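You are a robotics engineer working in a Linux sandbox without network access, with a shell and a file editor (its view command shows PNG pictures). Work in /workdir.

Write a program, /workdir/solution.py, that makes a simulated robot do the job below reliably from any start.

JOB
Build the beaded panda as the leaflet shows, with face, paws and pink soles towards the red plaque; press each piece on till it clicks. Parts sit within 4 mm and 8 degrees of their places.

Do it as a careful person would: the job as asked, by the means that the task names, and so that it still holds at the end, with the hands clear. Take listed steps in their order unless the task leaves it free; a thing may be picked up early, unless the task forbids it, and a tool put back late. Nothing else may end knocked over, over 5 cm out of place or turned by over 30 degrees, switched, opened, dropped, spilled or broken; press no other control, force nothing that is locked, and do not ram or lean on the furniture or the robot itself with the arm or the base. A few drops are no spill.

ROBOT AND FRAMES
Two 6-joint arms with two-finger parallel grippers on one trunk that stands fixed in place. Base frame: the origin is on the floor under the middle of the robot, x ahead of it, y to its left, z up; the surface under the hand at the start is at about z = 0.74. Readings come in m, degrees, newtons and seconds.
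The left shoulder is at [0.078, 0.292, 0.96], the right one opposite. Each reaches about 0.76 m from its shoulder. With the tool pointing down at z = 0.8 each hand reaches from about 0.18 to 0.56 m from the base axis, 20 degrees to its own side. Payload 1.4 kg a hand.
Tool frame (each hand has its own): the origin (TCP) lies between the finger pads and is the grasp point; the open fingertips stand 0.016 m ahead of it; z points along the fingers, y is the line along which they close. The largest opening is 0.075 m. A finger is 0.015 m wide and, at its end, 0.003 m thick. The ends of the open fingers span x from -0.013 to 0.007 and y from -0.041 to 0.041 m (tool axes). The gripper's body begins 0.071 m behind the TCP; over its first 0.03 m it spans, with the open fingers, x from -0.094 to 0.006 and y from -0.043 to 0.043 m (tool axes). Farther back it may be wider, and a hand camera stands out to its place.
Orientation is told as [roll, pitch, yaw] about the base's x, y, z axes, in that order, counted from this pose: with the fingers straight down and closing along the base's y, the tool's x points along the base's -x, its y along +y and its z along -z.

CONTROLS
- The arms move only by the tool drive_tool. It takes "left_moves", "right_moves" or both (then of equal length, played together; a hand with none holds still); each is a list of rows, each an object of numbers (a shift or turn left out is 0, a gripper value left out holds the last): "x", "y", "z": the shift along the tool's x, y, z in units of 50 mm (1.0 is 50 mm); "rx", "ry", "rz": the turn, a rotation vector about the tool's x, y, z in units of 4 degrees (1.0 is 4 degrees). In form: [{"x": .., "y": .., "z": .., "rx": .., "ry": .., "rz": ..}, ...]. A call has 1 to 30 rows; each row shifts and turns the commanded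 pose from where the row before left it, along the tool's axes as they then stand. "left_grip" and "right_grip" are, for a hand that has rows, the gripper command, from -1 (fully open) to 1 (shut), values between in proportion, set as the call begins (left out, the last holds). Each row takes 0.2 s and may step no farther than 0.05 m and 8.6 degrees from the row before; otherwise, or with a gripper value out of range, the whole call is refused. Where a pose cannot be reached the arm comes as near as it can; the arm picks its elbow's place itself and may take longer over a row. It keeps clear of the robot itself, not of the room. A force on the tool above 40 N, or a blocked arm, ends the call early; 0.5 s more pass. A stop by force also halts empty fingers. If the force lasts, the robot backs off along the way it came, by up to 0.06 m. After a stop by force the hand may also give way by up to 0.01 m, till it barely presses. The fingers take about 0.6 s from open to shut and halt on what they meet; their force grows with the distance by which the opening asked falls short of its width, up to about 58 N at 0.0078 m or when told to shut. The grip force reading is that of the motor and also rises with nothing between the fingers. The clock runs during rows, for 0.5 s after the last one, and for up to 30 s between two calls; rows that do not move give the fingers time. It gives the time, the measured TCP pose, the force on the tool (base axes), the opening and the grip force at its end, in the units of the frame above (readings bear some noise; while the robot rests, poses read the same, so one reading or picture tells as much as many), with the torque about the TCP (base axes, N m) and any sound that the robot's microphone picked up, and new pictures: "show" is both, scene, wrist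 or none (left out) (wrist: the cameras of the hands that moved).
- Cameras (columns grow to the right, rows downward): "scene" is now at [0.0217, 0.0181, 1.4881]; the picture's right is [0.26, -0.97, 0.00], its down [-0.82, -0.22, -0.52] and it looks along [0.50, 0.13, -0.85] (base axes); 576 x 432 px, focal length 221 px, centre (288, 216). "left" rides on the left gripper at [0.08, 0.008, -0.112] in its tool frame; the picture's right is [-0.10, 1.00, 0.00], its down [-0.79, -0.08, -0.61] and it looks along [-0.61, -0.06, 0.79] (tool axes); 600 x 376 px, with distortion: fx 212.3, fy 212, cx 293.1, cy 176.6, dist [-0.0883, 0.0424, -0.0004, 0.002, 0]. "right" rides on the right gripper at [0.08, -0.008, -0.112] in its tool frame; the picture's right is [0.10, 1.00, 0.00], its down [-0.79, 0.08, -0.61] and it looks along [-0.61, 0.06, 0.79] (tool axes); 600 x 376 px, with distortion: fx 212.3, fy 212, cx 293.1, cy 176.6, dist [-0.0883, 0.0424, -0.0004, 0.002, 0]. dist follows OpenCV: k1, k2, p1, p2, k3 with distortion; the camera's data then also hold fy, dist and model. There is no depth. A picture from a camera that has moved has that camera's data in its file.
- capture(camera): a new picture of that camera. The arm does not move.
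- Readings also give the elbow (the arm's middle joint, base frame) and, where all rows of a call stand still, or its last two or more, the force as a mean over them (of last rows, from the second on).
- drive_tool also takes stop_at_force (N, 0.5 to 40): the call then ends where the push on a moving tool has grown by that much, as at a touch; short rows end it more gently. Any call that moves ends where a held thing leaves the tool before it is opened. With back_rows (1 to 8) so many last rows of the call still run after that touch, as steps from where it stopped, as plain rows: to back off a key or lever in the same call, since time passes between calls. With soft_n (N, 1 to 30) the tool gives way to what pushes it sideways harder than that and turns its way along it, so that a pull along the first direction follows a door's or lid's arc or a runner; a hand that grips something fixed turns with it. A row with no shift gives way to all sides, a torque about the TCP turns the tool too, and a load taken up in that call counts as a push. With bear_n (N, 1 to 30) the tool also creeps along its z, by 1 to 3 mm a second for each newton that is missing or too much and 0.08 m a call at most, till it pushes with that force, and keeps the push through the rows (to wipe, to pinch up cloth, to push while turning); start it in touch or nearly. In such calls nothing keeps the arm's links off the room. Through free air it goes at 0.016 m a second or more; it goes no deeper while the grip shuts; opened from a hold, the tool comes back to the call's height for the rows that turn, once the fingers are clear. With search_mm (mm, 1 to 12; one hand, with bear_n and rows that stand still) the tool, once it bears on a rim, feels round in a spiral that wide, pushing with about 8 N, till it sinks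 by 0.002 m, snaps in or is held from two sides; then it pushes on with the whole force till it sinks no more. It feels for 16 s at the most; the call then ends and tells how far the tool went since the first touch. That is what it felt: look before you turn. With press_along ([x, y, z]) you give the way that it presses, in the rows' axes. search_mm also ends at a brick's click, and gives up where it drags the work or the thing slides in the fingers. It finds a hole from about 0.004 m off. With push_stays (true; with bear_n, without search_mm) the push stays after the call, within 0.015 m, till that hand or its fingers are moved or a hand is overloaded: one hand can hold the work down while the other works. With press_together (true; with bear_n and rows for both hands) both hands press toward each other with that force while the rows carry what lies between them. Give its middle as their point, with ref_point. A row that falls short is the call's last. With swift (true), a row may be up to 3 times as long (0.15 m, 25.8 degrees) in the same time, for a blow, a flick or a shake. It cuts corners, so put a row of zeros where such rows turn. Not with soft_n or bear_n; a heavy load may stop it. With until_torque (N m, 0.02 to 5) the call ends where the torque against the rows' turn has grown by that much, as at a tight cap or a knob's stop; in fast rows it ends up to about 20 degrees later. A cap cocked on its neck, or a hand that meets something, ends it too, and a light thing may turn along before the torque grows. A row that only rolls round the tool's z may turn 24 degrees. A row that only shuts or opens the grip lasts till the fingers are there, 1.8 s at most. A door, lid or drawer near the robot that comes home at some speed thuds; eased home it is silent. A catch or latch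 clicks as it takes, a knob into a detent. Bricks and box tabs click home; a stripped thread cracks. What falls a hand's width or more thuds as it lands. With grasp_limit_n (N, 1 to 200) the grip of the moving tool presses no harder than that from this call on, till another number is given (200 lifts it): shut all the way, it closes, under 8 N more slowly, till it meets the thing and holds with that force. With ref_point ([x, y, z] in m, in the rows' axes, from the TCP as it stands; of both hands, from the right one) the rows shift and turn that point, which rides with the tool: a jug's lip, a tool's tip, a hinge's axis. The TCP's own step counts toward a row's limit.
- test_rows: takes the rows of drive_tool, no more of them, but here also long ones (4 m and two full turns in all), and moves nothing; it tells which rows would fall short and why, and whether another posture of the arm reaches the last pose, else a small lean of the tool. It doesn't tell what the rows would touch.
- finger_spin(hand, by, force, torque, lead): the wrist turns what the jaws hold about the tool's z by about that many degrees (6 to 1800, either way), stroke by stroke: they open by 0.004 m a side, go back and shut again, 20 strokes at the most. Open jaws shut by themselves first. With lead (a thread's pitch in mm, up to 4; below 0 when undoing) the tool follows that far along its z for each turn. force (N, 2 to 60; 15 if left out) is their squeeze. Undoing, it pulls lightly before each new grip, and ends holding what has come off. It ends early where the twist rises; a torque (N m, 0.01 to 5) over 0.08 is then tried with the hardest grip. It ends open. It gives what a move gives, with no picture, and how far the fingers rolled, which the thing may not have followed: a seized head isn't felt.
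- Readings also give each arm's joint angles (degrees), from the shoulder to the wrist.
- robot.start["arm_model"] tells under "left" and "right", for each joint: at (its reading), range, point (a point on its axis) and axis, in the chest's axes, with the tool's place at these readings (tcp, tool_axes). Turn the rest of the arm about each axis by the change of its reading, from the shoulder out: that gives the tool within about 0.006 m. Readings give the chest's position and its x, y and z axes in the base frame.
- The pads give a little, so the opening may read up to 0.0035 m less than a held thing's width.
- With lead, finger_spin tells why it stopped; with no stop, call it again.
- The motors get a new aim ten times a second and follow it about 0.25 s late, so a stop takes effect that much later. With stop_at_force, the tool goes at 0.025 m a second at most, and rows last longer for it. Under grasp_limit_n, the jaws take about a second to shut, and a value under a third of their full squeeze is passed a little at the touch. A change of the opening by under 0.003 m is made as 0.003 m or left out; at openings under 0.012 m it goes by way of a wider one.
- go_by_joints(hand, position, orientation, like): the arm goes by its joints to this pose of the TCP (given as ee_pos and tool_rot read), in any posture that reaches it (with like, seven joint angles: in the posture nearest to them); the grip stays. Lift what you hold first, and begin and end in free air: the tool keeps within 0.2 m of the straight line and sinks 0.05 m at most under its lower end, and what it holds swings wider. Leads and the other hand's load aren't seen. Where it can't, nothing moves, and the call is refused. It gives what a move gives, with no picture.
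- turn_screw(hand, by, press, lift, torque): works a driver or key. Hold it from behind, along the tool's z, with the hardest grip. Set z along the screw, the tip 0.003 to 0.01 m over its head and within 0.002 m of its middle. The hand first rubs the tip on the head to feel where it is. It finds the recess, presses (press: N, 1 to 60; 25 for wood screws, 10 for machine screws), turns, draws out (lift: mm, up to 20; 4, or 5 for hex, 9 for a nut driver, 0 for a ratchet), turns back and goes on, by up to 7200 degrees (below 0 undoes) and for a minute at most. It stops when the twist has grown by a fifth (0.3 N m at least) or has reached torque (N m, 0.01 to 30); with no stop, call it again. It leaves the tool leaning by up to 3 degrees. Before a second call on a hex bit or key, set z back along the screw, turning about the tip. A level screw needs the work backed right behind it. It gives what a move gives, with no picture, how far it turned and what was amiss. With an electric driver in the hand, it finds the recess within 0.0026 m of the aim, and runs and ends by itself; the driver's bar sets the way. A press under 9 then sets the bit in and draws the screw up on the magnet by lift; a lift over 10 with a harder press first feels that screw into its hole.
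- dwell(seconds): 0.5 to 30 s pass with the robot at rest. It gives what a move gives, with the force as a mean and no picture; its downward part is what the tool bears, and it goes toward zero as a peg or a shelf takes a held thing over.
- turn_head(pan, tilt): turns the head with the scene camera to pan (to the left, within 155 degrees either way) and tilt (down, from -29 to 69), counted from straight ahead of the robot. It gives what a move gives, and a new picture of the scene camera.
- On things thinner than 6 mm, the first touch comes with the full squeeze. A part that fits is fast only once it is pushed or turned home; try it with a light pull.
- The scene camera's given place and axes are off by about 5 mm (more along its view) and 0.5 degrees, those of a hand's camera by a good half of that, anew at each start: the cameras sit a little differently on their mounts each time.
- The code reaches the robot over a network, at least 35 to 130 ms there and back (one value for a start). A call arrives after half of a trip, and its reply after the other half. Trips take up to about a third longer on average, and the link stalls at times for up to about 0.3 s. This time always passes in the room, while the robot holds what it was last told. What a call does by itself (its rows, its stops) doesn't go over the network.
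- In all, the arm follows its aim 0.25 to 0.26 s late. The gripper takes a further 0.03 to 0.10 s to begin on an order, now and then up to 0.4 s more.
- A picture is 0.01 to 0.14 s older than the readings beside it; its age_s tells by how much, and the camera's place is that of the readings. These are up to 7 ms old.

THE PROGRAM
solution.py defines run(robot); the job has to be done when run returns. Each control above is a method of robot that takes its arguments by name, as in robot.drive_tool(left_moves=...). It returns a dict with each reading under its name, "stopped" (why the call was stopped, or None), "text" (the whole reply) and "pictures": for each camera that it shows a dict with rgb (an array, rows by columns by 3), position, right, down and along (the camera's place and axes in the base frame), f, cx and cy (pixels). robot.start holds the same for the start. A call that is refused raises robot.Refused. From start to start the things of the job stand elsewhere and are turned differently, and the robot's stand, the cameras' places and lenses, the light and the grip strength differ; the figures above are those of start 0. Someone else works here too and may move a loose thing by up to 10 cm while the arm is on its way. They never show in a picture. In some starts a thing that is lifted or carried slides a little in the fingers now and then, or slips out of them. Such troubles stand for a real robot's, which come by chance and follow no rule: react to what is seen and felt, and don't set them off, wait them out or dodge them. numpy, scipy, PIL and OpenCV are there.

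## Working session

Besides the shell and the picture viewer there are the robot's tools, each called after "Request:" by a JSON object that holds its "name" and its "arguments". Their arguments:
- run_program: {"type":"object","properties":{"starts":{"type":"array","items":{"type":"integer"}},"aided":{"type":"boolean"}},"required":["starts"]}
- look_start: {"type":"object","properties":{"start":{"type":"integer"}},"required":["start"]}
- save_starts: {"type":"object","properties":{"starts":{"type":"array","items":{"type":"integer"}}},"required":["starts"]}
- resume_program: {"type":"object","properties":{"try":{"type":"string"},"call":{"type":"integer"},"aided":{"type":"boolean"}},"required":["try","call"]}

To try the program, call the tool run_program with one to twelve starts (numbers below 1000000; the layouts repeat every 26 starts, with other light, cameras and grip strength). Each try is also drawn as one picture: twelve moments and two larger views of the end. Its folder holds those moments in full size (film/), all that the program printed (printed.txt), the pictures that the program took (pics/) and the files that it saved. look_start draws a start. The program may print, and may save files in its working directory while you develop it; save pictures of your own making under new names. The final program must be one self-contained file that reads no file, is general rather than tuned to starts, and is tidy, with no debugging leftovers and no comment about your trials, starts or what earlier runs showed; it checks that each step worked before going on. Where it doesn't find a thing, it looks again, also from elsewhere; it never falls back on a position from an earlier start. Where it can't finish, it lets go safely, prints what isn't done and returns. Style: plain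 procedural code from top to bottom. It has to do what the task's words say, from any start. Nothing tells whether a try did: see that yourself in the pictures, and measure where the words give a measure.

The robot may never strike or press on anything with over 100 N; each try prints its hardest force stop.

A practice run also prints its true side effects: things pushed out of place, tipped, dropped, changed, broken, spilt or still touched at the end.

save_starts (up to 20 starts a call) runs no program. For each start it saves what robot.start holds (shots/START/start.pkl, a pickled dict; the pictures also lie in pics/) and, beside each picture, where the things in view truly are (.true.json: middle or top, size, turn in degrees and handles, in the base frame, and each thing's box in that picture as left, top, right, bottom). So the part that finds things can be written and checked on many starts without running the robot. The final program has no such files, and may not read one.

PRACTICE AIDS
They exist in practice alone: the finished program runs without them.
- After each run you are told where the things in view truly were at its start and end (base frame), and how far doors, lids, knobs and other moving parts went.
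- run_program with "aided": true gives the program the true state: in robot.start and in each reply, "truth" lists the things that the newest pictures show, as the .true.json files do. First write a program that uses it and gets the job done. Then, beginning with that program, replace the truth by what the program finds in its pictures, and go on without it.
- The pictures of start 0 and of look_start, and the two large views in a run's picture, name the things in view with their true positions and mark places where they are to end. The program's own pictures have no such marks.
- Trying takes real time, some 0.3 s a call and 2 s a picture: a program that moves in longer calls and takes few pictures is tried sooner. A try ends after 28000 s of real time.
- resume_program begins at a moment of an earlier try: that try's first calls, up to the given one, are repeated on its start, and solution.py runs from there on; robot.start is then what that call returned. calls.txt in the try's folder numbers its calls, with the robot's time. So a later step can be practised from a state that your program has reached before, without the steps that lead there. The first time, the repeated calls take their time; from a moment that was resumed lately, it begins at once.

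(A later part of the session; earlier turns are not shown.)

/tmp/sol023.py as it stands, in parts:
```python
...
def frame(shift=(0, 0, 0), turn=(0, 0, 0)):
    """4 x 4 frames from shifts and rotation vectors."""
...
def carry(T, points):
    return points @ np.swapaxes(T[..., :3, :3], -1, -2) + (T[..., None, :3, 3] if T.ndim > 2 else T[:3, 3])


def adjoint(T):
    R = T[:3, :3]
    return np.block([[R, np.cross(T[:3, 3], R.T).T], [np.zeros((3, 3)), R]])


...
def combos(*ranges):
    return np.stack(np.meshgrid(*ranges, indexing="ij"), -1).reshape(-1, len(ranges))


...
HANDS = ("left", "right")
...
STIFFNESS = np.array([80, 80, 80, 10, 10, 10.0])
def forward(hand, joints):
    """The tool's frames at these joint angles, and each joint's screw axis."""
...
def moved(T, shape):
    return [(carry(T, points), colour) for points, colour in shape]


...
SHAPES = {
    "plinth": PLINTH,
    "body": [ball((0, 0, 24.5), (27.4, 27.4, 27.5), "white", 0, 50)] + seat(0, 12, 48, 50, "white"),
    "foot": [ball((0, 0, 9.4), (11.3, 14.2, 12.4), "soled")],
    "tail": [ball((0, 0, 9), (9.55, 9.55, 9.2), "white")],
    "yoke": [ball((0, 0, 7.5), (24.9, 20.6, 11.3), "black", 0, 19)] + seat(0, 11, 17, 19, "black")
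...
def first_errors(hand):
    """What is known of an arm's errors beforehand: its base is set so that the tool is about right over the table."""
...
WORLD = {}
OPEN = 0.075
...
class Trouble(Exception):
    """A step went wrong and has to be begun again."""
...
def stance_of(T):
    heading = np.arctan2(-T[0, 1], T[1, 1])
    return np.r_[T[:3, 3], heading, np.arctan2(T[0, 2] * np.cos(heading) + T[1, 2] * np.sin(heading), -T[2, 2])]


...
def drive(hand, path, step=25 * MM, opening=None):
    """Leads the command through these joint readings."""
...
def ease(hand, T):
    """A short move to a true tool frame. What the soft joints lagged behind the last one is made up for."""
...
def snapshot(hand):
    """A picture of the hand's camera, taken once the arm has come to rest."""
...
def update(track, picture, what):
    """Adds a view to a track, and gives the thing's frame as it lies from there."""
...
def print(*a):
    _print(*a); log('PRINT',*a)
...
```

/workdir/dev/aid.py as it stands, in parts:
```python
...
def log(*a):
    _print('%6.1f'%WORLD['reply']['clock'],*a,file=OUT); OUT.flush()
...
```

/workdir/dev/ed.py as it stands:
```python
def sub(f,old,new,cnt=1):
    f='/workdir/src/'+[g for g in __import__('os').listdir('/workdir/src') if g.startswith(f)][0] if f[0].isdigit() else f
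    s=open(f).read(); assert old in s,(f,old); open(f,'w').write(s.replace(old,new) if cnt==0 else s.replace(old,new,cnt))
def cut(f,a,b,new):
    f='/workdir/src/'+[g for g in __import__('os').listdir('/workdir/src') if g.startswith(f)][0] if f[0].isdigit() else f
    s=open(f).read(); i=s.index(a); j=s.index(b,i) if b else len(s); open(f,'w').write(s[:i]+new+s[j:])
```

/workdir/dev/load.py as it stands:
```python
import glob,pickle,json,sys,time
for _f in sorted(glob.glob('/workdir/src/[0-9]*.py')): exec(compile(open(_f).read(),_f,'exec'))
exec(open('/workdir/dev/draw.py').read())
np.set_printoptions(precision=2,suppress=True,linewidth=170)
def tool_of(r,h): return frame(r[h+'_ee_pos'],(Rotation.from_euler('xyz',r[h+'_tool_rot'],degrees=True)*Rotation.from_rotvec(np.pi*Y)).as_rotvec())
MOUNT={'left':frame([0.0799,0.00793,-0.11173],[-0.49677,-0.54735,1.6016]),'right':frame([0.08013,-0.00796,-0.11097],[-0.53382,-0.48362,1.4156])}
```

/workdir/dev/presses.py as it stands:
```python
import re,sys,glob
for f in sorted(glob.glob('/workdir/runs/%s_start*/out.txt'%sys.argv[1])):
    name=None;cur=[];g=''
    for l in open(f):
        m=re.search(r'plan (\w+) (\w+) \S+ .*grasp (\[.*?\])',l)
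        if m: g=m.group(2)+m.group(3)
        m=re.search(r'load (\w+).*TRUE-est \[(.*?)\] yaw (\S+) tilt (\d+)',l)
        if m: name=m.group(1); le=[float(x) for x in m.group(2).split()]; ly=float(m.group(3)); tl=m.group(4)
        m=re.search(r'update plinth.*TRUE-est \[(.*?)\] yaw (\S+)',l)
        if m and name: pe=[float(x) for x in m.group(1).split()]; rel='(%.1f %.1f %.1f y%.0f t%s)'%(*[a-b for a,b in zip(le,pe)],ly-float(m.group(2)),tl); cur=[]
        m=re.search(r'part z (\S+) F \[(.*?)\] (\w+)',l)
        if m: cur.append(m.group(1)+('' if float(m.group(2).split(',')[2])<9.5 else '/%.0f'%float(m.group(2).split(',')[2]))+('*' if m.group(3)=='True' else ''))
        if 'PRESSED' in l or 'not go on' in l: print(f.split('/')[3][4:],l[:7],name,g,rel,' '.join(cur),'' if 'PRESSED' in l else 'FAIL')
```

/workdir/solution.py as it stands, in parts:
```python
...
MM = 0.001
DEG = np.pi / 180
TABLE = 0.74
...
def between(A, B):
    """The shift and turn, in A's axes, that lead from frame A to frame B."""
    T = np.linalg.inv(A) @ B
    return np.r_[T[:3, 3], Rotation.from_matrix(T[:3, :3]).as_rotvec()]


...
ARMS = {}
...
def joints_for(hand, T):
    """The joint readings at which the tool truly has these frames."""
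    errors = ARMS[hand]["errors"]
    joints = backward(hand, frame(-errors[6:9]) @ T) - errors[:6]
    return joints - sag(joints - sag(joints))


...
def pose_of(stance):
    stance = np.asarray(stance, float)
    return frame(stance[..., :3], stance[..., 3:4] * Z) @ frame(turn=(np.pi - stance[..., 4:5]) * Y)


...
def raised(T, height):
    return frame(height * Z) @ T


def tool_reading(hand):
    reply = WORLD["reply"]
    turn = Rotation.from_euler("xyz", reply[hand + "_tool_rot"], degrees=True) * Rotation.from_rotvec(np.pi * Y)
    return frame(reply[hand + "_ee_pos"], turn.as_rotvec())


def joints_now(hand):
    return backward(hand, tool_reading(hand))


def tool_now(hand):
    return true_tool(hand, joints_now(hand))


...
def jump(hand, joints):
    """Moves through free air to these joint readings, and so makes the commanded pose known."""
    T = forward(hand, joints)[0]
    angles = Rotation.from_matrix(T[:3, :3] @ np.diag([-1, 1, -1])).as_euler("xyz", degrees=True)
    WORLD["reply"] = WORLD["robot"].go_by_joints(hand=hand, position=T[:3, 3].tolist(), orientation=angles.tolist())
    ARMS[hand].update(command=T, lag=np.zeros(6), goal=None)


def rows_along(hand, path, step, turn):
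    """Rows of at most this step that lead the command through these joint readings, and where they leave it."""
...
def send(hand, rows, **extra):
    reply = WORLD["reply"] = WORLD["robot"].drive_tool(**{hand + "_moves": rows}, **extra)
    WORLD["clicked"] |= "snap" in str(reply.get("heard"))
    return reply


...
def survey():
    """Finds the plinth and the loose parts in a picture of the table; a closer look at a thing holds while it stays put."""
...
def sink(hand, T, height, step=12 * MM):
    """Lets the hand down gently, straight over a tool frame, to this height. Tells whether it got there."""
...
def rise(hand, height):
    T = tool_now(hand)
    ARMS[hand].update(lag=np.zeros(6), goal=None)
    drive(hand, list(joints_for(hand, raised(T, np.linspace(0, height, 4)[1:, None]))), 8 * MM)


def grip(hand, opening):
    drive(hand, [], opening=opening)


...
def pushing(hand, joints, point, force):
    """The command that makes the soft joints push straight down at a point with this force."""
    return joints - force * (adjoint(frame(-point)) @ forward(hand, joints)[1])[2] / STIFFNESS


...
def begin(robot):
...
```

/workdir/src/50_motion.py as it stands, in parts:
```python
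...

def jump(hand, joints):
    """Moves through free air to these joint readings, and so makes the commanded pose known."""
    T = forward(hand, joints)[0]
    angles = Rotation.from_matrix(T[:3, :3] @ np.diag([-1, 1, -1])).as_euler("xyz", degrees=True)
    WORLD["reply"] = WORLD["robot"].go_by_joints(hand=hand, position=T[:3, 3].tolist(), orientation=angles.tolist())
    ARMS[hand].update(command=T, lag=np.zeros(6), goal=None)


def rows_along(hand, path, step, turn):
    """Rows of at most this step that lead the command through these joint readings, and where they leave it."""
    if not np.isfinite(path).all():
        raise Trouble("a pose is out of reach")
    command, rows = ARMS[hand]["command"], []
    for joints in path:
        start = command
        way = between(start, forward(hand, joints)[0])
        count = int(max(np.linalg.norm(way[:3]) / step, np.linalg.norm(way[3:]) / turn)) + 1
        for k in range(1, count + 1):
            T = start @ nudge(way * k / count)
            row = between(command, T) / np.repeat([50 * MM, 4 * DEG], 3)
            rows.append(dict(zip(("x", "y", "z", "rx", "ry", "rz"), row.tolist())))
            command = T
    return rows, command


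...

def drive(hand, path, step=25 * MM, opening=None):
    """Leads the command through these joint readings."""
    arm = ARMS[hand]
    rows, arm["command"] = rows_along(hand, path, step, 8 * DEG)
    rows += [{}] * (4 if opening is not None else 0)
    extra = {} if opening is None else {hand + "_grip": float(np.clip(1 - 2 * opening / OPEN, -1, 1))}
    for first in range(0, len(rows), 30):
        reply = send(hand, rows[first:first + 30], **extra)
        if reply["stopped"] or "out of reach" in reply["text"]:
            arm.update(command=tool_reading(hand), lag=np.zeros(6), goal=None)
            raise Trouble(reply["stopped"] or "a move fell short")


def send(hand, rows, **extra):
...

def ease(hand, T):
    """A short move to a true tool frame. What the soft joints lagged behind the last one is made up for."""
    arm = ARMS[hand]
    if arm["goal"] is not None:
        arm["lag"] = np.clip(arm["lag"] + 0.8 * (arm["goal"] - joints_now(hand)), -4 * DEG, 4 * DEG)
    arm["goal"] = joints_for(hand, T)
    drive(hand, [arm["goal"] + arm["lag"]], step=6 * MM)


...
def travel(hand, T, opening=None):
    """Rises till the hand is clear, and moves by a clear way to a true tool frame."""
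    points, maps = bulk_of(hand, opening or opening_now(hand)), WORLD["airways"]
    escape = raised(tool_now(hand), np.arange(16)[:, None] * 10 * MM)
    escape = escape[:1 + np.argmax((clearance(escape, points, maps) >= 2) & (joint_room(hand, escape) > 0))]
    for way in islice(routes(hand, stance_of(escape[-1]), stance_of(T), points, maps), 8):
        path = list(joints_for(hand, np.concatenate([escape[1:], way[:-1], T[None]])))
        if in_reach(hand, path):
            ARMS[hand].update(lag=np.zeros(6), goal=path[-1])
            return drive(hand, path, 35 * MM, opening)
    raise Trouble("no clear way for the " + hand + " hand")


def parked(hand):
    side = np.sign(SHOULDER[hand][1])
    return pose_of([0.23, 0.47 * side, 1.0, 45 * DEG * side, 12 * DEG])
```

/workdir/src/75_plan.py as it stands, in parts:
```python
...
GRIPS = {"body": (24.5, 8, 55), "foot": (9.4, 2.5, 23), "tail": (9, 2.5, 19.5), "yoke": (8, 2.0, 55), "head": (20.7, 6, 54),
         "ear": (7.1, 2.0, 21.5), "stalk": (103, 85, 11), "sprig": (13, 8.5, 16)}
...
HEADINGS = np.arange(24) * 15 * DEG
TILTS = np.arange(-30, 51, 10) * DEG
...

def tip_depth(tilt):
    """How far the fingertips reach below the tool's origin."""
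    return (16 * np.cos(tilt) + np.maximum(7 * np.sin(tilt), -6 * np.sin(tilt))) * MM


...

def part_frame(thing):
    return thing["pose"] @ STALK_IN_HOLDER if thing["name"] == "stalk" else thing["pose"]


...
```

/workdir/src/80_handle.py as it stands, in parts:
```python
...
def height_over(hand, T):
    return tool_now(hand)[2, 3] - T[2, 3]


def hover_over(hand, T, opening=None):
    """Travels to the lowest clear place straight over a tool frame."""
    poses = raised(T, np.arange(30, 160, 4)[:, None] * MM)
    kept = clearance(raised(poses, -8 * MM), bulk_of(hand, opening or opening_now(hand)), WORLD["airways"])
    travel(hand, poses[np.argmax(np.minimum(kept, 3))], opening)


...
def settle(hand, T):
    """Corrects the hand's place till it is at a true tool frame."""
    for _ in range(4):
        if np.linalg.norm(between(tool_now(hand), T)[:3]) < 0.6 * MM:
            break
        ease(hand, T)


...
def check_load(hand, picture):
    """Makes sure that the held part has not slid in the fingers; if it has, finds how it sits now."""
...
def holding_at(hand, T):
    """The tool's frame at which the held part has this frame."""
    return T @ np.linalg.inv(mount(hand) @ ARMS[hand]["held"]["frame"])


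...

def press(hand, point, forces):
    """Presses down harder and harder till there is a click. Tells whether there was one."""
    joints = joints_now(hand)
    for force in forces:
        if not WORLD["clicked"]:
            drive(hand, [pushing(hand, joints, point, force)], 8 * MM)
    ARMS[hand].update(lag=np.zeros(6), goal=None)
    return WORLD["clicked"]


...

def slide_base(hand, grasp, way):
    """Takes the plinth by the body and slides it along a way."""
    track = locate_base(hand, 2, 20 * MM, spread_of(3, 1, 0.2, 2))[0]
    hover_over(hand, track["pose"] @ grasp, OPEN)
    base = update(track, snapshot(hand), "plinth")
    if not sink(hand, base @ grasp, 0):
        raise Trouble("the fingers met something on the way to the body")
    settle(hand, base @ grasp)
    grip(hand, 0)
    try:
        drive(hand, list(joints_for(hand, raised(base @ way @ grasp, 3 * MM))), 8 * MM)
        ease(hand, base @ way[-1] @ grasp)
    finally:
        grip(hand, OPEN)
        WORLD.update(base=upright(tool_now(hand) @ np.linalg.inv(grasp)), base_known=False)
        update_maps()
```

```bash
cd /workdir; cut -c1-330 runs/027_start26/out.txt | grep -v "   send" | tail -62
```

```text
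   2.5 survey base [442.3 239.3 740. ] yaw 15.0 body(574,167)0.91 yoke(566,-120)0.84 head(591,332)0.76 stalk(390,-113)0.58 sprig(506,43)0.74 tail(442,389)0.83 foot(297,159)0.69 ear(507,-204)0.72 ear(399,75)0.70 ear(573,-15)0.64 head(696,-119)0.28
  14.2    sink to 15.0 True off [ 0.1  0.1 15.7] F [-0.3, -0.1, -0.2]
  19.5    sink to -25.0 False off [ 1.6 -0.2  5. ] F [-3.3, -0.7, 4.9]
  19.5 touch 0.62 [0.6235, -0.2902, 0.7587] [0.0, -40.9, 0.0] [-3.3, -0.7, 4.9] 19.5 []
  19.5 F 12 6 3 off 99
  22.7     [0.6231, -0.2885, 0.7589] [0.0, -40.7, 0.1] [2.8, -0.7, 2.8] 22.7 []
  22.7 F 18 8 4 off 147
  26.5     [0.6231, -0.2886, 0.759] [0.1, -40.9, 0.0] [2.3, 0.8, 3.7] 26.5 []
  26.5 F 24 10 5 off 192
  30.7     [0.6227, -0.2887, 0.7584] [0.0, -40.7, 0.1] [-4.3, 0.7, 5.3] 30.7 []
  30.7 F 30 12 6 off 235
  34.2     [0.6308, -0.2898, 0.7646] [0.0, -43.7, -0.1] [-1.8, 0.2, 1.7] 34.2 ['stopped in row 15 (right hand): the arm was blocked (hand on something outside); the commanded pose is now the measured one']
  37.0 stopped in row 8 (right hand): the arm was blocked (hand on something outside); the commanded pose is now the measured one
  37.8  jump [0.6277, -0.29, 0.7621] [0.2, -41.8, -0.2] [-0.9, -0.4, -0.8] 37.8 []
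  39.6  risen [0.626, -0.2898, 0.7871] [0.2, -41.5, -0.1] [-0.6, 0.0, 0.4] 39.6 [] cmd [ 627.6 -290.   791.9]
  40.5  jump air [0.6261, -0.2896, 0.7871] [0.2, -41.5, -0.1] [-0.4, 0.5, -0.5] 40.5 []
  41.3  jump air [0.6262, -0.2897, 0.7873] [0.2, -41.5, -0.1] [-0.2, 0.8, 0.6] 41.3 []
  48.3    sink to 15.0 True off [-0.5  0.7 15.1] F [-1.5, -0.6, 0.0]
  53.4    sink to -25.0 False off [-0.7 -0.2  4.3] F [-1.9, 0.9, 10.2]
  53.4 touch 0.4 [0.3995, -0.2902, 0.7558] [-0.2, -9.7, -0.1] [-1.9, 0.9, 10.2] 53.4 []
  53.4 F 12 2 2 off 28
  55.4     [0.3992, -0.29, 0.7566] [-0.2, -9.6, 0.1] [-0.4, 0.9, 3.2] 55.4 []
  55.4 F 18 3 2 off 42
  57.6     [0.3993, -0.2902, 0.7567] [-0.1, -9.7, 0.0] [0.4, -0.6, 3.6] 57.6 []
  57.6 F 24 4 2 off 56
  60.0     [0.3992, -0.2897, 0.7567] [-0.3, -9.8, 0.1] [-0.2, -0.4, 3.4] 60.0 []
  60.0 F 30 4 2 off 70
  62.4     [0.3994, -0.2894, 0.7565] [-0.4, -9.8, 0.1] [0.8, 1.2, 4.8] 62.4 []
  62.4 F 34 5 2 off 79
  65.0     [0.3993, -0.2902, 0.7562] [-0.2, -9.9, 0.0] [-1.7, 0.9, 7.6] 65.0 []
  66.0  at 12 [0.3985, -0.2903, 0.7555] [-0.1, -9.5, 0.0] [-0.7, 0.4, 12.0] 66.0 []
  66.9  jump [0.397, -0.2905, 0.7568] [-0.1, -9.2, -0.1] [0.9, -0.2, -0.7] 66.9 []
  68.7  risen [0.3953, -0.2898, 0.7841] [-0.1, -9.0, 0.1] [-0.5, -0.6, -1.2] 68.7 [] cmd [ 396.9 -290.5  786.6]
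  69.5  jump air [0.3953, -0.29, 0.7839] [-0.1, -9.0, 0.0] [0.0, 0.0, 0.2] 69.5 []
  70.3  jump air [0.3953, -0.2899, 0.7839] [-0.1, -9.0, 0.0] [-0.5, 0.1, 0.8] 70.3 []
  76.9    sink to 15.0 True off [-0.4 -0.2 15.6] F [0.2, 0.1, -0.2]
  81.2    sink to -25.0 False off [-0.3 -0.5  5.5] F [-2.0, 0.1, 11.6]
  81.2 touch 0.27 [0.2692, -0.2207, 0.7565] [0.1, -9.7, 59.9] [-2.0, 0.1, 11.6] 81.2 []
  81.2 F 12 2 2 off 17
  83.2     [0.269, -0.2206, 0.7569] [0.0, -9.8, 59.8] [1.2, 0.3, 4.7] 83.2 []
  83.2 F 18 2 2 off 26
  85.2     [0.2691, -0.2211, 0.7571] [0.1, -9.7, 59.7] [-0.5, 0.6, 4.8] 85.2 []
  85.2 F 24 2 2 off 35
  87.2     [0.269, -0.221, 0.7571] [0.1, -9.8, 59.8] [-0.9, 1.0, 4.8] 87.2 []
  87.2 F 30 3 2 off 43
  89.4     [0.269, -0.2208, 0.757] [0.2, -9.5, 59.7] [-0.2, 0.1, 4.0] 89.4 []
  89.4 F 34 4 2 off 49
  92.1     [0.2692, -0.2206, 0.7571] [-0.1, -9.7, 59.9] [0.1, 0.8, 5.7] 92.1 []
  93.0  at 12 [0.2687, -0.221, 0.7567] [0.1, -9.9, 59.8] [0.3, 0.6, 11.4] 93.0 []
  93.8  jump [0.2692, -0.2206, 0.7573] [-0.1, -9.8, 59.8] [-1.7, -0.9, 2.7] 93.8 []
  95.6  risen [0.2679, -0.2215, 0.7856] [0.1, -9.6, 59.8] [0.9, -0.3, -0.3] 95.6 [] cmd [ 269.1 -220.6  787. ]
  96.4  jump air [0.2679, -0.2215, 0.7854] [0.1, -9.6, 59.8] [-0.1, 0.5, 0.0] 96.4 []
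  97.3  jump air [0.2679, -0.2215, 0.7854] [0.1, -9.6, 59.8] [0.4, 0.6, 0.4] 97.3 []
  97.3 refused it found no way there; nothing moved
  98.5 pose right [  17.9   12.    40.1 -104.6   56.2   33.3]
  98.5 every row is in reach
```

```bash
cd /workdir; cat > dev/e6.py <<'E'

def brief(r,h):
    return (r[h+'_ee_pos'],r[h+'_tool_rot'],r[h+'_ft_force'],r['clock'],[l[:70] for l in r['text'].split('\n') if not l.startswith(('left_','right_','left j','right j','chest','head','clock','stops so'))])
def run(robot):
    begin(robot); survey(); h='right'
    T=pose_of([0.62,-0.29,TABLE+0.012,0,40*DEG])
    jump(h,joints_for(h,raised(T,0.06))); grip(h,0); fresh=True
    for F,step,hold,creep in ((18,18,10,0),(18,18,10,1),(24,18,6,1),(30,18,2,0),(30,18,3,1),(30,30,3,0),(30,40,3,1),(34,40,2,1),(26,18,3,1),(15,18,12,0)):
        if fresh:
            rise(h,0.02); sink(h,T,15*MM); sink(h,T,-25*MM,3*MM); j=joints_now(h); pt=tool_now(h)[:3,3]; fresh=False
        down,ARMS[h]['command']=rows_along(h,[pushing(h,j,pt,f) for f in (F/2,F)],step*MM,8*DEG)
        d=between(tool_reading(h),ARMS[h]['command'])
        stay,ARMS[h]['command']=rows_along(h,[pushing(h,j,pt,F+0.2*k*creep) for k in range(1,hold+1)],18*MM,8*DEG)
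        up,ARMS[h]['command']=rows_along(h,[pushing(h,j,pt,f) for f in (F/2,4)],48*MM,8*DEG)
        rows=down+(stay if creep else [{}]*hold)+up
        r=send(h,rows); log('F',F,step,hold,creep,len(down),len(up),'off %.0f'%(np.linalg.norm(d[:3])*1e3),*brief(r,h))
        if r['stopped']: jump(h,joints_now(h)); fresh=True
    rise(h,0.05)
E
cat src/*.py dev/aid.py dev/e6.py > solution.py
```

```text
(no output)
```

Request:
{"name": "run_program", "arguments": {"starts": [26], "aided": true}}

```text
start 26: the program ran to its end; ended at 108 s after 77 calls; force stops 0; side effects: none; picture: runs/028_start26/film.png
truly, at the start (base frame, m): panda plinth middle [0.444, 0.237, 0.757], turned 14.0 degrees; panda body middle [0.576, 0.165, 0.769], turned -11.0 degrees; panda shoulder yoke middle [0.575, -0.123, 0.753], turned 78.0 degrees; panda head middle [0.59, 0.33, 0.765], turned -121.0 degrees; panda ear middle [0.574, -0.017, 0.749], turned -149.0 degrees; panda foot middle [0.399, 0.076, 0.751], turned -150.0 degrees; panda ear middle [0.509, -0.204, 0.749], turned 151.0 degrees; panda foot middle [0.3, 0.157, 0.751], turned -66.0 degrees; panda tail middle [0.444, 0.385, 0.749], turned -59.0 degrees; bamboo stalk middle [0.393, -0.114, 0.808], turned -60.0 degrees; bamboo sprig middle [0.502, 0.038, 0.753], turned -152.0 degrees; stalk holder middle [0.393, -0.114, 0.755], turned -60.0 degrees; sample sign middle [0.665, 0.398, 0.757], turned -84.0 degrees
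truly, at the end (base frame, m): panda plinth middle [0.444, 0.237, 0.757], turned 14.0 degrees; panda body middle [0.576, 0.165, 0.769], turned -11.0 degrees; panda shoulder yoke middle [0.575, -0.123, 0.753], turned 78.0 degrees; panda head middle [0.59, 0.33, 0.765], turned -121.0 degrees; panda ear middle [0.574, -0.017, 0.749], turned -149.0 degrees; panda foot middle [0.399, 0.076, 0.751], turned -150.0 degrees; panda ear middle [0.509, -0.204, 0.749], turned 151.0 degrees; panda foot middle [0.3, 0.157, 0.751], turned -66.0 degrees; panda tail middle [0.444, 0.385, 0.749], turned -59.0 degrees; bamboo stalk middle [0.393, -0.114, 0.808], turned -60.0 degrees; bamboo sprig middle [0.502, 0.038, 0.753], turned -152.0 degrees; stock jar middle [0.838, -0.3, 0.795], turned -50.0 degrees; stock jar middle [0.85, -0.4, 0.795], turned -90.0 degrees; stalk holder middle [0.393, -0.114, 0.755], turned -60.0 degrees; leaflet middle [0.767, 0.072, 0.873], turned -86.0 degrees; stock box middle [0.835, -0.62, 0.765], turned -85.0 degrees
```

```bash
cd /workdir; cut -c1-330 runs/028_start26/out.txt | grep " F [0-9]" | grep -v send
```

```text
  27.7 F 18 18 10 0 8 3 off 146 [0.6229, -0.289, 0.7587] [0.0, -40.1, 0.1] [-0.9, 0.2, 3.4] 27.7 []
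  32.5 F 18 18 10 1 7 3 off 146 [0.6216, -0.2911, 0.759] [0.0, -40.1, 0.1] [1.4, 0.2, 2.6] 32.5 []
  37.3 F 24 18 6 1 10 5 off 190 [0.6213, -0.2893, 0.7583] [0.0, -40.2, 0.0] [-2.1, -0.4, 3.8] 37.3 []
  40.7 F 30 18 2 0 12 5 off 233 [0.6293, -0.2913, 0.7644] [0.1, -42.8, -0.2] [-1.2, 0.1, 1.6] 40.7 ['stopped in row 14 (right hand): the arm was blocked (hand on something']
  53.9 F 30 18 3 1 14 5 off 235 [0.6314, -0.2891, 0.7651] [0.1, -43.7, -0.2] [-0.5, -0.2, 1.4] 53.9 ['stopped in row 17 (right hand): the arm was blocked (hand on something']
  64.9 F 30 30 3 0 8 5 off 236 [0.6273, -0.2897, 0.7623] [-0.2, -42.7, -0.1] [-2.4, 0.4, 1.1] 64.9 ['stopped in row 11 (right hand): the arm was blocked (hand on something']
  75.4 F 30 40 3 1 6 5 off 235 [0.6301, -0.2907, 0.765] [-0.1, -43.2, 0.0] [-1.0, 0.2, 1.5] 75.4 ['stopped in row 10 (right hand): the arm was blocked (hand on something']
  87.3 F 34 40 2 1 8 6 off 263 [0.6295, -0.2895, 0.7632] [-0.1, -43.7, -0.2] [-2.3, 0.2, 3.0] 87.3 ['stopped in row 10 (right hand): the arm was blocked (hand on something']
 100.4 F 26 18 3 1 12 5 off 208 [0.6242, -0.2898, 0.7589] [0.1, -41.0, -0.1] [0.9, 0.3, 1.6] 100.4 []
 105.2 F 15 18 12 0 6 3 off 123 [0.6237, -0.2904, 0.7586] [0.2, -40.8, -0.1] [-2.3, -0.2, 4.1] 105.2 []
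```

```bash
cd /workdir; cp -r src dev/src_023; python dev/presses.py 023 | cut -c1-150 | awk '{print}' | head -90; ls runs/023_start26
```

```text
start26  114.4  body left[-0. 20.] (-0.9 0.1 -0.5 y-0 t1) 1.7 1.0/11 0.1/18 -2.3/21* 
start26  207.5  foot left[-75.   0.] (0.2 0.5 -1.0 y-0 t0) 0.7 -0.3/11 -1.7/17* 
start26  303.0  foot left[75. 20.] (1.1 2.4 -2.1 y-4 t0) 1.8 0.9/11 -0.7/16* 
start26  398.4  tail left[90.  0.] (-0.7 -1.1 -1.1 y-1 t0) 1.4 0.5/12 -0.8/16* 
start26  613.1  yoke left[-90.  20.] (1.0 0.7 -1.4 y-1 t1) 1.2 0.4/12 -0.5/17 -1.8/22* 
start26  686.4  head left[75. 20.] (-2.0 3.4 0.6 y1 t1) 5.5 3.9/10 1.1/15 -2.9/19* 
start26  879.5  ear left[-0. 10.] (-0.7 1.2 -1.8 y-1 t1) 4.5 1.4 0.2/12 -1.5/18* 
start26  970.4  ear left[-30.  30.] (-0.9 3.5 -1.5 y-0 t1) 2.5 0.6/10 -1.5/15* 
start26 1059.9  stalk left[-105.   20.] (0.6 2.4 -0.2 y-1 t0) -0.5 -1.9/14 -3.4/15* 
start26 1147.4  sprig left[-90.  20.] (-0.4 1.9 0.3 y1 t0) 0.2 -1.3/10 -2.9/16* 
start28  235.8  body left[45. 20.] (2.0 2.9 -1.7 y-0 t3) -2.0 -3.8/13 -6.7/16* 
start28  462.7  foot left[-105.    0.] (2.7 3.1 -4.6 y1 t1) 1.3 -1.0/10 -2.2/16 -4.5/19* 
start28  650.0  foot left[90. 40.] (-0.1 2.0 -4.4 y3 t1) 0.1 -2.2/11 -5.0/14* 
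start28  893.5  tail left[60. 10.] (-0.9 2.6 -3.4 y0 t1) 9.2 7.2/12 5.6/16 3.4/23 1.9/26 -3.9/28 FAIL
start29  140.4  body left[-0. 10.] (3.8 -5.9 -1.0 y1 t1) 7.7 6.5/11 5.3/15 4.2/19 1.7/22 0.6/28 1.2 -0.3/10 -1.7/16 -3.7/18* 
start29  265.4  foot right[90. 30.] (1.1 -3.1 0.5 y-3 t0) 0.7 -1.7/13 -3.5/18* 
start29  626.3  foot left[-75.   0.] (-1.1 -2.6 -1.7 y1 t2) 3.7 1.9/10 0.1/17* 
start29  709.3  tail left[90. 10.] (2.9 -2.0 -0.9 y1 t1) 2.5 1.0/12 -0.8/14* 
start29  796.2  yoke left[90. 20.] (-1.2 -0.9 -2.9 y0 t1) 2.4 0.7/11 -0.2/16 -1.8/20* 
start29  911.8  head right[90. 20.] (1.5 -1.9 -4.5 y-1 t1) 5.5 3.2/10 0.9/17 -3.7/22* 
start29 1007.1  ear right[ -0. -20.] (0.2 1.1 -0.4 y0 t1) 1.3 -1.4/12* 
start29 1094.7  ear left[-0. 20.] (-2.5 -6.5 0.2 y2 t2) 1.8 0.0/11 -2.2/16* 
start29 1195.0  stalk right[-0. 10.] (0.9 -0.1 3.8 y1 t1) -0.9 -2.2/12 -3.5/18* 
start29 1301.3  sprig left[-90.  20.] (-5.3 0.0 -3.2 y-0 t1) 0.2 -1.2/11 -2.8/16 -4.5/20* 
start30  119.1  body left[-105.   20.] (-1.5 -3.3 -1.8 y0 t0) 0.3 -0.7/12 -1.6/17 -3.4/22* 
start30  358.2  foot right[75. 30.] (-1.9 -1.7 -2.2 y-1 t1) 7.0 5.0/12 3.9/16 2.5/22 -1.2/26 -5.4/28 0.7 -1.2/10 -2.5/19 -5.1/21 -7.6/25* 
start30  547.8  foot left[-75.  10.] (-0.8 -1.0 -1.3 y1 t1) 1.5 0.0/11 -2.1/17* 
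start30  639.0  tail left[-90.  30.] (-0.8 -2.6 -1.3 y0 t0) 1.9 0.6/13 -1.3/18* 
start30  734.0  yoke right[90. 30.] (-0.9 3.5 -0.2 y0 t1) 1.3 -0.9/10 -2.0/17 -4.0/21* 
start30  821.0  head left[-90.  10.] (-0.5 -1.8 -1.2 y1 t1) 7.2 5.5/11 3.4/15 -1.3/20* 
start30  911.9  ear left[-150.   40.] (-1.0 -1.1 -5.2 y0 t0) 2.0 0.3 -1.7/15* 
start30 1003.5  ear left[-0. 20.] (-0.6 0.8 -0.7 y-0 t1) 2.5 1.1/10 -1.2/16* 
start30 1095.2  stalk right[15. 30.] (-1.1 2.3 -0.9 y0 t1) 1.7 -0.6/13 -3.6/17* 
start30 1194.6  sprig left[-90.  30.] (-3.8 -0.3 -3.1 y-0 t0) -0.4 -1.6/13 -4.2/19* 
start31  235.9  body left[-60.   0.] (-3.2 3.2 -13.8 y-1 t130)  FAIL
start31  558.9  body left[-0. 10.] (-3.1 0.0 -22.2 y-1 t122) 9.7 8.2/13 7.1/18 4.8/21 3.3/26 -2.2/29 FAIL
start33  111.5  body left[-105.   20.] (-0.2 -1.4 0.7 y-0 t0) -0.1 -0.9/13 -1.8/17 -3.5/20* 
start34  108.6  body left[-0. 10.] (2.1 -2.2 -1.3 y-0 t0) 0.6 -1.2/11 -2.6/15 -5.0/19* 
start34  206.6  foot left[105.  20.] (-0.1 -1.3 -0.5 y-1 t1) -0.3 -2.1/10 -4.2/15* 
start35  112.3  body left[-0. 10.] (-0.2 -3.7 -1.1 y-1 t1) 1.2 -0.2/10 -1.3/15 -2.7/20* 
start35  245.6  foot left[75. 30.] (3.2 -0.3 -2.7 y-2 t0) 1.3 0.4/13 -1.6/18* 
start35  409.3  foot left[90. 40.] (0.1 2.1 -0.7 y1 t0) -0.6 -2.0/11 -4.8/17* 
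start35  502.5  tail left[60. 10.] (0.5 0.7 -3.0 y-0 t0) 2.0 0.4 -1.7/16* 
start35  710.6  yoke left[90. 10.] (3.1 2.7 -6.1 y0 t1) 2.0 0.7/12 -1.2/18* 
start35  796.3  head left[105.  10.] (-2.7 -1.9 -2.1 y-0 t1) 7.1 4.8/10 2.7/15 -1.4/20* 
start35  890.5  ear left[30. 20.] (0.7 -1.3 -4.3 y-1 t0) 2.8 0.8/11 -0.8/16* 
start35  982.5  ear left[-30.  20.] (1.1 2.2 -2.2 y-0 t1) 0.7 -0.3/11 -2.4/16* 
start36  123.6  body left[-45.  20.] (1.8 -1.8 -1.0 y0 t1) -0.6 -1.5/12 -2.4/18 -5.3/23* 
start36  427.0  foot left[90. 40.] (0.4 3.7 -3.6 y0 t0) 2.2 0.6/12 -1.0/18* 
start36  531.3  foot left[-75.   0.] (0.2 -0.9 -1.7 y2 t0) 0.9 0.2/12 -1.3/18* 
start36  623.2  tail left[-45.  40.] (-0.5 1.9 0.4 y1 t0) 0.8 -0.2/11 -2.3/14* 
start36  701.8  yoke left[90. 20.] (0.7 3.0 -1.9 y-0 t1) 1.9 1.0/13 0.2/18 -1.8/22* 
start36  785.9  head left[90. 10.] (-0.8 -0.7 -0.8 y-0 t1) 5.8 3.4/10 1.4/16 -2.9/21* 
start36  874.8  ear left[-45.  40.] (-0.7 5.0 -2.8 y0 t1) 1.5 -0.0/12 -1.9/18* 
start36  972.9  ear left[45. 20.] (-1.6 0.4 -1.1 y-0 t1) 1.9 0.6 -1.5/16* 
start36 1053.0  stalk left[-15.  40.] (-0.5 3.6 2.0 y-1 t1) 1.5 -2.4/11 -4.9/14* 
start36 1155.3  sprig left[-0. 30.] (-3.0 3.2 -0.2 y-0 t1) -0.4 -2.0/12 -3.3/17 -7.2/21* 
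start37  156.8  body left[-105.   20.] (2.1 0.4 -1.3 y1 t1) 1.1 -0.7/11 -2.4/15 -4.9/19* 
start37  319.4  foot left[105.  30.] (-4.3 0.5 -3.2 y-1 t1) 0.9 -0.7/11 -2.6/17* 
start37  428.5  foot left[-105.   10.] (4.4 -2.7 -1.2 y-0 t1) 1.4 0.1/11 -2.2/15* 
start37  580.7  tail right[-90.  30.] (-2.9 2.1 0.0 y-0 t0) 0.7 -0.9/11 -3.2/16* 
calls.txt
film
film.png
out.txt
pics
printed.txt
shots.pkl
solution.py
```

```bash
cd /workdir; grep -h -i "left the\|leaves\|slipped" runs/023_start27/out.txt runs/023_start31/out.txt | cut -c1-250 | head -5; cat > /tmp/ed1.py <<'E'
exec(open('dev/ed.py').read())
# ---- motion
cut('50','def jump(hand, joints):','def rows_along','''def hear(reply):
    WORLD["reply"] = reply
    WORLD["clicked"] |= "snap" in str(reply.get("heard"))
    return reply


def send(hand, rows, **extra):
    return hear(WORLD["robot"].drive_tool(**{hand + "_moves": rows}, **extra))


def jump(hand, joints):
    """Moves through free air to these joint readings, and so makes the commanded pose known."""
    T = forward(hand, joints)[0]
    angles = Rotation.from_matrix(T[:3, :3] @ np.diag([-1, 1, -1])).as_euler("xyz", degrees=True)
    try:
        hear(WORLD["robot"].go_by_joints(hand=hand, position=T[:3, 3].tolist(), orientation=angles.tolist()))
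    except WORLD["robot"].Refused:
        T = tool_reading(hand)
    ARMS[hand].update(command=T, lag=np.zeros(6), goal=None)


''')
cut('50','def drive(hand, path','def ease(','''def drive(hand, path, step=25 * MM, opening=None):
    """Leads the command through these joint readings."""
    rows, ARMS[hand]["command"] = rows_along(hand, path, step, min(2.5 * DEG + step * 3, 8 * DEG))
    rows += [{}] * (4 if opening is not None else 0)
    extra = {} if opening is None else {hand + "_grip": float(np.clip(1 - 2 * opening / OPEN, -1, 1))}
    for first in range(0, len(rows), 30):
        reply = send(hand, rows[first:first + 30], **extra)
        if reply["stopped"] or "out of reach" in reply["text"]:
            jump(hand, joints_now(hand))
            raise Trouble(reply["stopped"] or "a move fell short")


''')
sub('50','''            ARMS[hand].update(lag=np.zeros(6), goal=path[-1])
            return drive(hand, path, 35 * MM, opening)
    raise Trouble("no clear way for the " + hand + " hand")
''','''            break
    else:
        raise Trouble("no clear way for the " + hand + " hand")
    ARMS[hand].update(lag=np.zeros(6), goal=path[-1])
    drive(hand, path, 16 * MM if ARMS[hand]["held"] else 35 * MM, opening)
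    if np.linalg.norm(between(tool_now(hand), T)[:3]) > 40 * MM:
        jump(hand, joints_now(hand))
        raise Trouble("the " + hand + " hand did not get where it was sent")
''')
# ---- plan
cut('75','def tip_depth(tilt):','def part_frame','''def pad_depth(height, floor, tilts):
    """How far ahead of the tool's origin a point at this height is gripped, for the fingertips to stay above the floor."""
    tips = (16 * np.cos(tilts) + np.maximum(7 * np.sin(tilts), -6 * np.sin(tilts))) * MM
    return (np.maximum(floor + tips - height, 3 * MM) + 3 * MM * np.sin(tilts)) / (np.cos(tilts) + 0.2 * np.sin(tilts))


def tool_frames(depths, tilts):
    """Tool frames, by heading and tilt, that have the origin between their pads at these depths."""
    poses = pose_of(np.c_[np.zeros((len(HEADINGS) * len(tilts), 3)), combos(HEADINGS, tilts)]).reshape(len(HEADINGS), len(tilts), 4, 4)
    return poses @ frame(-np.c_[0.2 * depths - 3 * MM, 0 * depths, depths])


def grasps(name):
    """The tool's frames in the part's frame, by heading and tilt."""
    height, floor, _ = np.array(GRIPS[name]) * MM
    return frame(height * Z + (name == "yoke") * 2 * MM * Y) @ tool_frames(pad_depth(height, floor, TILTS), TILTS)


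''')
E
python /tmp/ed1.py; OMP_NUM_THREADS=1 python - <<'E'
exec(open('dev/load.py').read())
new={n:grasps(n) for n in GRIPS}
exec(open('dev/src_023/75_plan.py').read())
print([float(np.abs(new[n]-grasps(n)).max()) for n in GRIPS])
# softness by pose
for h in HANDS: ARMS[h]=dict(first_errors(h))
def pushing(hand, joints, point, force):
    return joints - force * (adjoint(frame(-point)) @ forward(hand, joints)[1])[2] / STIFFNESS
for z in (0.79,0.88):
  for r in (0.3,0.4,0.5,0.55,0.6):
    row=[]
    for hd,t in ((0,0),(0,20),(0,40),(90,0),(90,30),(45,40)):
        T=pose_of([0.06+r,-0.3,z,hd*DEG,t*DEG]); j=joints_for('right',T)
        row.append(np.nan if not np.isfinite(j).all() else np.linalg.norm(between(forward('right',j)[0],forward('right',pushing('right',j,T[:3,3],10))[0])[:3])*100)
    print(z,r,np.array(row))
E
```

```text
  99.4    send left 30 ['stopped in row 16 (left hand): the held thing left the tool; the commanded pose is now the measured one'] F [-0.4, -0.2, -0.4] w 0.0
  99.4 PRINT stopped in row 16 (left hand): the held thing left the tool; the commanded pose is now the measured one
 151.5    send left 27 ['stopped in row 12 (left hand): the held thing left the tool; the commanded pose is now the measured one'] F [-1.6, 0.3, -0.6] w 0.0
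 151.5 PRINT stopped in row 12 (left hand): the held thing left the tool; the commanded pose is now the measured one
  96.0    send left 26 ['stopped in row 10 (left hand): the held thing left the tool; the commanded pose is now the measured one'] F [-1.8, 1.5, 0.3] w 0.0
[3.469446951953614e-18, 3.469446951953614e-18, 3.469446951953614e-18, 3.469446951953614e-18, 8.673617379884035e-19, 3.469446951953614e-18, 8.673617379884035e-19, 3.469446951953614e-18]
0.79 0.3 [1.48 3.17 5.44 2.15 2.05 4.02]
0.79 0.4 [2.49 3.97 6.28 3.09 3.02 5.01]
0.79 0.5 [ nan 5.02 7.39 4.24 4.19 6.18]
0.79 0.55 [ nan 5.6  8.02  nan  nan 6.84]
0.79 0.6 [nan nan 8.7 nan nan 7.5]
0.88 0.3 [1.63 3.12 5.66 2.18 2.09 4.12]
0.88 0.4 [2.53 3.79 6.28 2.99 2.94 4.93]
0.88 0.5 [ nan 4.71 7.19 3.98 3.94 5.95]
0.88 0.55 [ nan 5.1  7.74  nan  nan 6.52]
0.88 0.6 [ nan  nan 8.32  nan  nan 6.97]
```

```bash
cd /workdir; cat > /tmp/ed2.py <<'E'
exec(open('dev/ed.py').read())
cut('80','def press(hand, point, forces):','def slide_base','''def press(hand, point):
    """Presses down harder and harder till there is a click; the soft joints are eased off after each push."""
    joints = joints_now(hand)
    give = np.linalg.norm(between(tool_reading(hand), forward(hand, pushing(hand, joints, point, 1))[0])[:3])
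    eased = 0
    for force in (5, 12, 18, 23, 28, 33):
        if WORLD["clicked"] or WORLD["reply"]["stopped"]:
            break
        forces = np.r_[np.arange(eased + 4, force, 4), [force] * 3]
        eased = min(force, 60 * MM / give)
        try:
            drive(hand, [pushing(hand, joints, point, each) for each in np.r_[forces, np.arange(force - 8, eased, -8), eased]], 22 * MM)
        except Trouble as trouble:
            print(trouble)
            break
    ARMS[hand].update(lag=np.zeros(6), goal=None)


def press_on(hand, track, target):
    """Brings the held part to its place on the tracked plinth, feels its way onto the peg and presses it home."""
    name = ARMS[hand]["held"]["name"]
    mouth = (12 if name == "stalk" else 8) * MM
    # A part that comes to rest lower than this has taken the peg.
    seated = ((8.2 if name == "head" else 5.5) + 1.5 * WORLD["refusals"]) * MM
    hover_over(hand, holding_at(hand, track["pose"] @ target))
    for height in (mouth + 10 * MM, mouth + 4 * MM):
        picture = snapshot(hand)
        check_load(hand, picture)
        place = update(track, picture, "plinth") @ target
        sink(hand, holding_at(hand, place), height, 8 * MM)
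    WORLD["clicked"] = False
    heading = stance_of(tool_now(hand))[3]
    for ahead, aside in [(0, 0), (2.5, 0), (-2.5, 0), (0, 2.5), (0, -2.5), (4.5, 2), (-4.5, -2), (4.5, -2), (-4.5, 2)]:
        T = frame(carry(frame(turn=heading * Z), np.array([ahead, aside, 0]) * MM)) @ holding_at(hand, place)
        settle(hand, raised(T, mouth + 3 * MM))
        sink(hand, T, -2 * MM, 2 * MM)
        level = height_over(hand, T)
        if level < seated:
            press(hand, place[:3, 3])
            seated = level - 1 * MM
        if WORLD["clicked"]:
            WORLD["built"] = WORLD["built"] + moved(target, SHAPES[name])
            return
        drive(hand, [joints_now(hand)], 15 * MM)
        ease(hand, raised(T, mouth + 4 * MM))
        picture = snapshot(hand)
        check_load(hand, picture)
        place = update(track, picture, "plinth") @ target
    WORLD["refusals"] += 1
    raise Trouble("the " + name + " does not go on")


''')
E
python /tmp/ed2.py; grep -n "def \|^[A-Z]" src/80_handle.py | tr '\n' ' '
```

```text
5:def height_over(hand, T): 9:def hover_over(hand, T, opening=None): 16:def sink(hand, T, height, step=12 * MM): 27:def settle(hand, T): 35:def rise(hand, height): 41:def grip(hand, opening): 45:def update(track, picture, what): 55:def fit_load(hand, picture, sizes): 67:def grain(picture): 74:def same_beads(held, picture): 85:def check_load(hand, picture): 104:def pick_up(hand, thing, track, grasp): 131:def holding_at(hand, T): 136:def let_go(hand): 144:def put_down(hand, pose): 155:def pushing(hand, joints, point, force): 160:def press(hand, point): 178:def press_on(hand, track, target): 212:def slide_base(hand, grasp, way): 
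```

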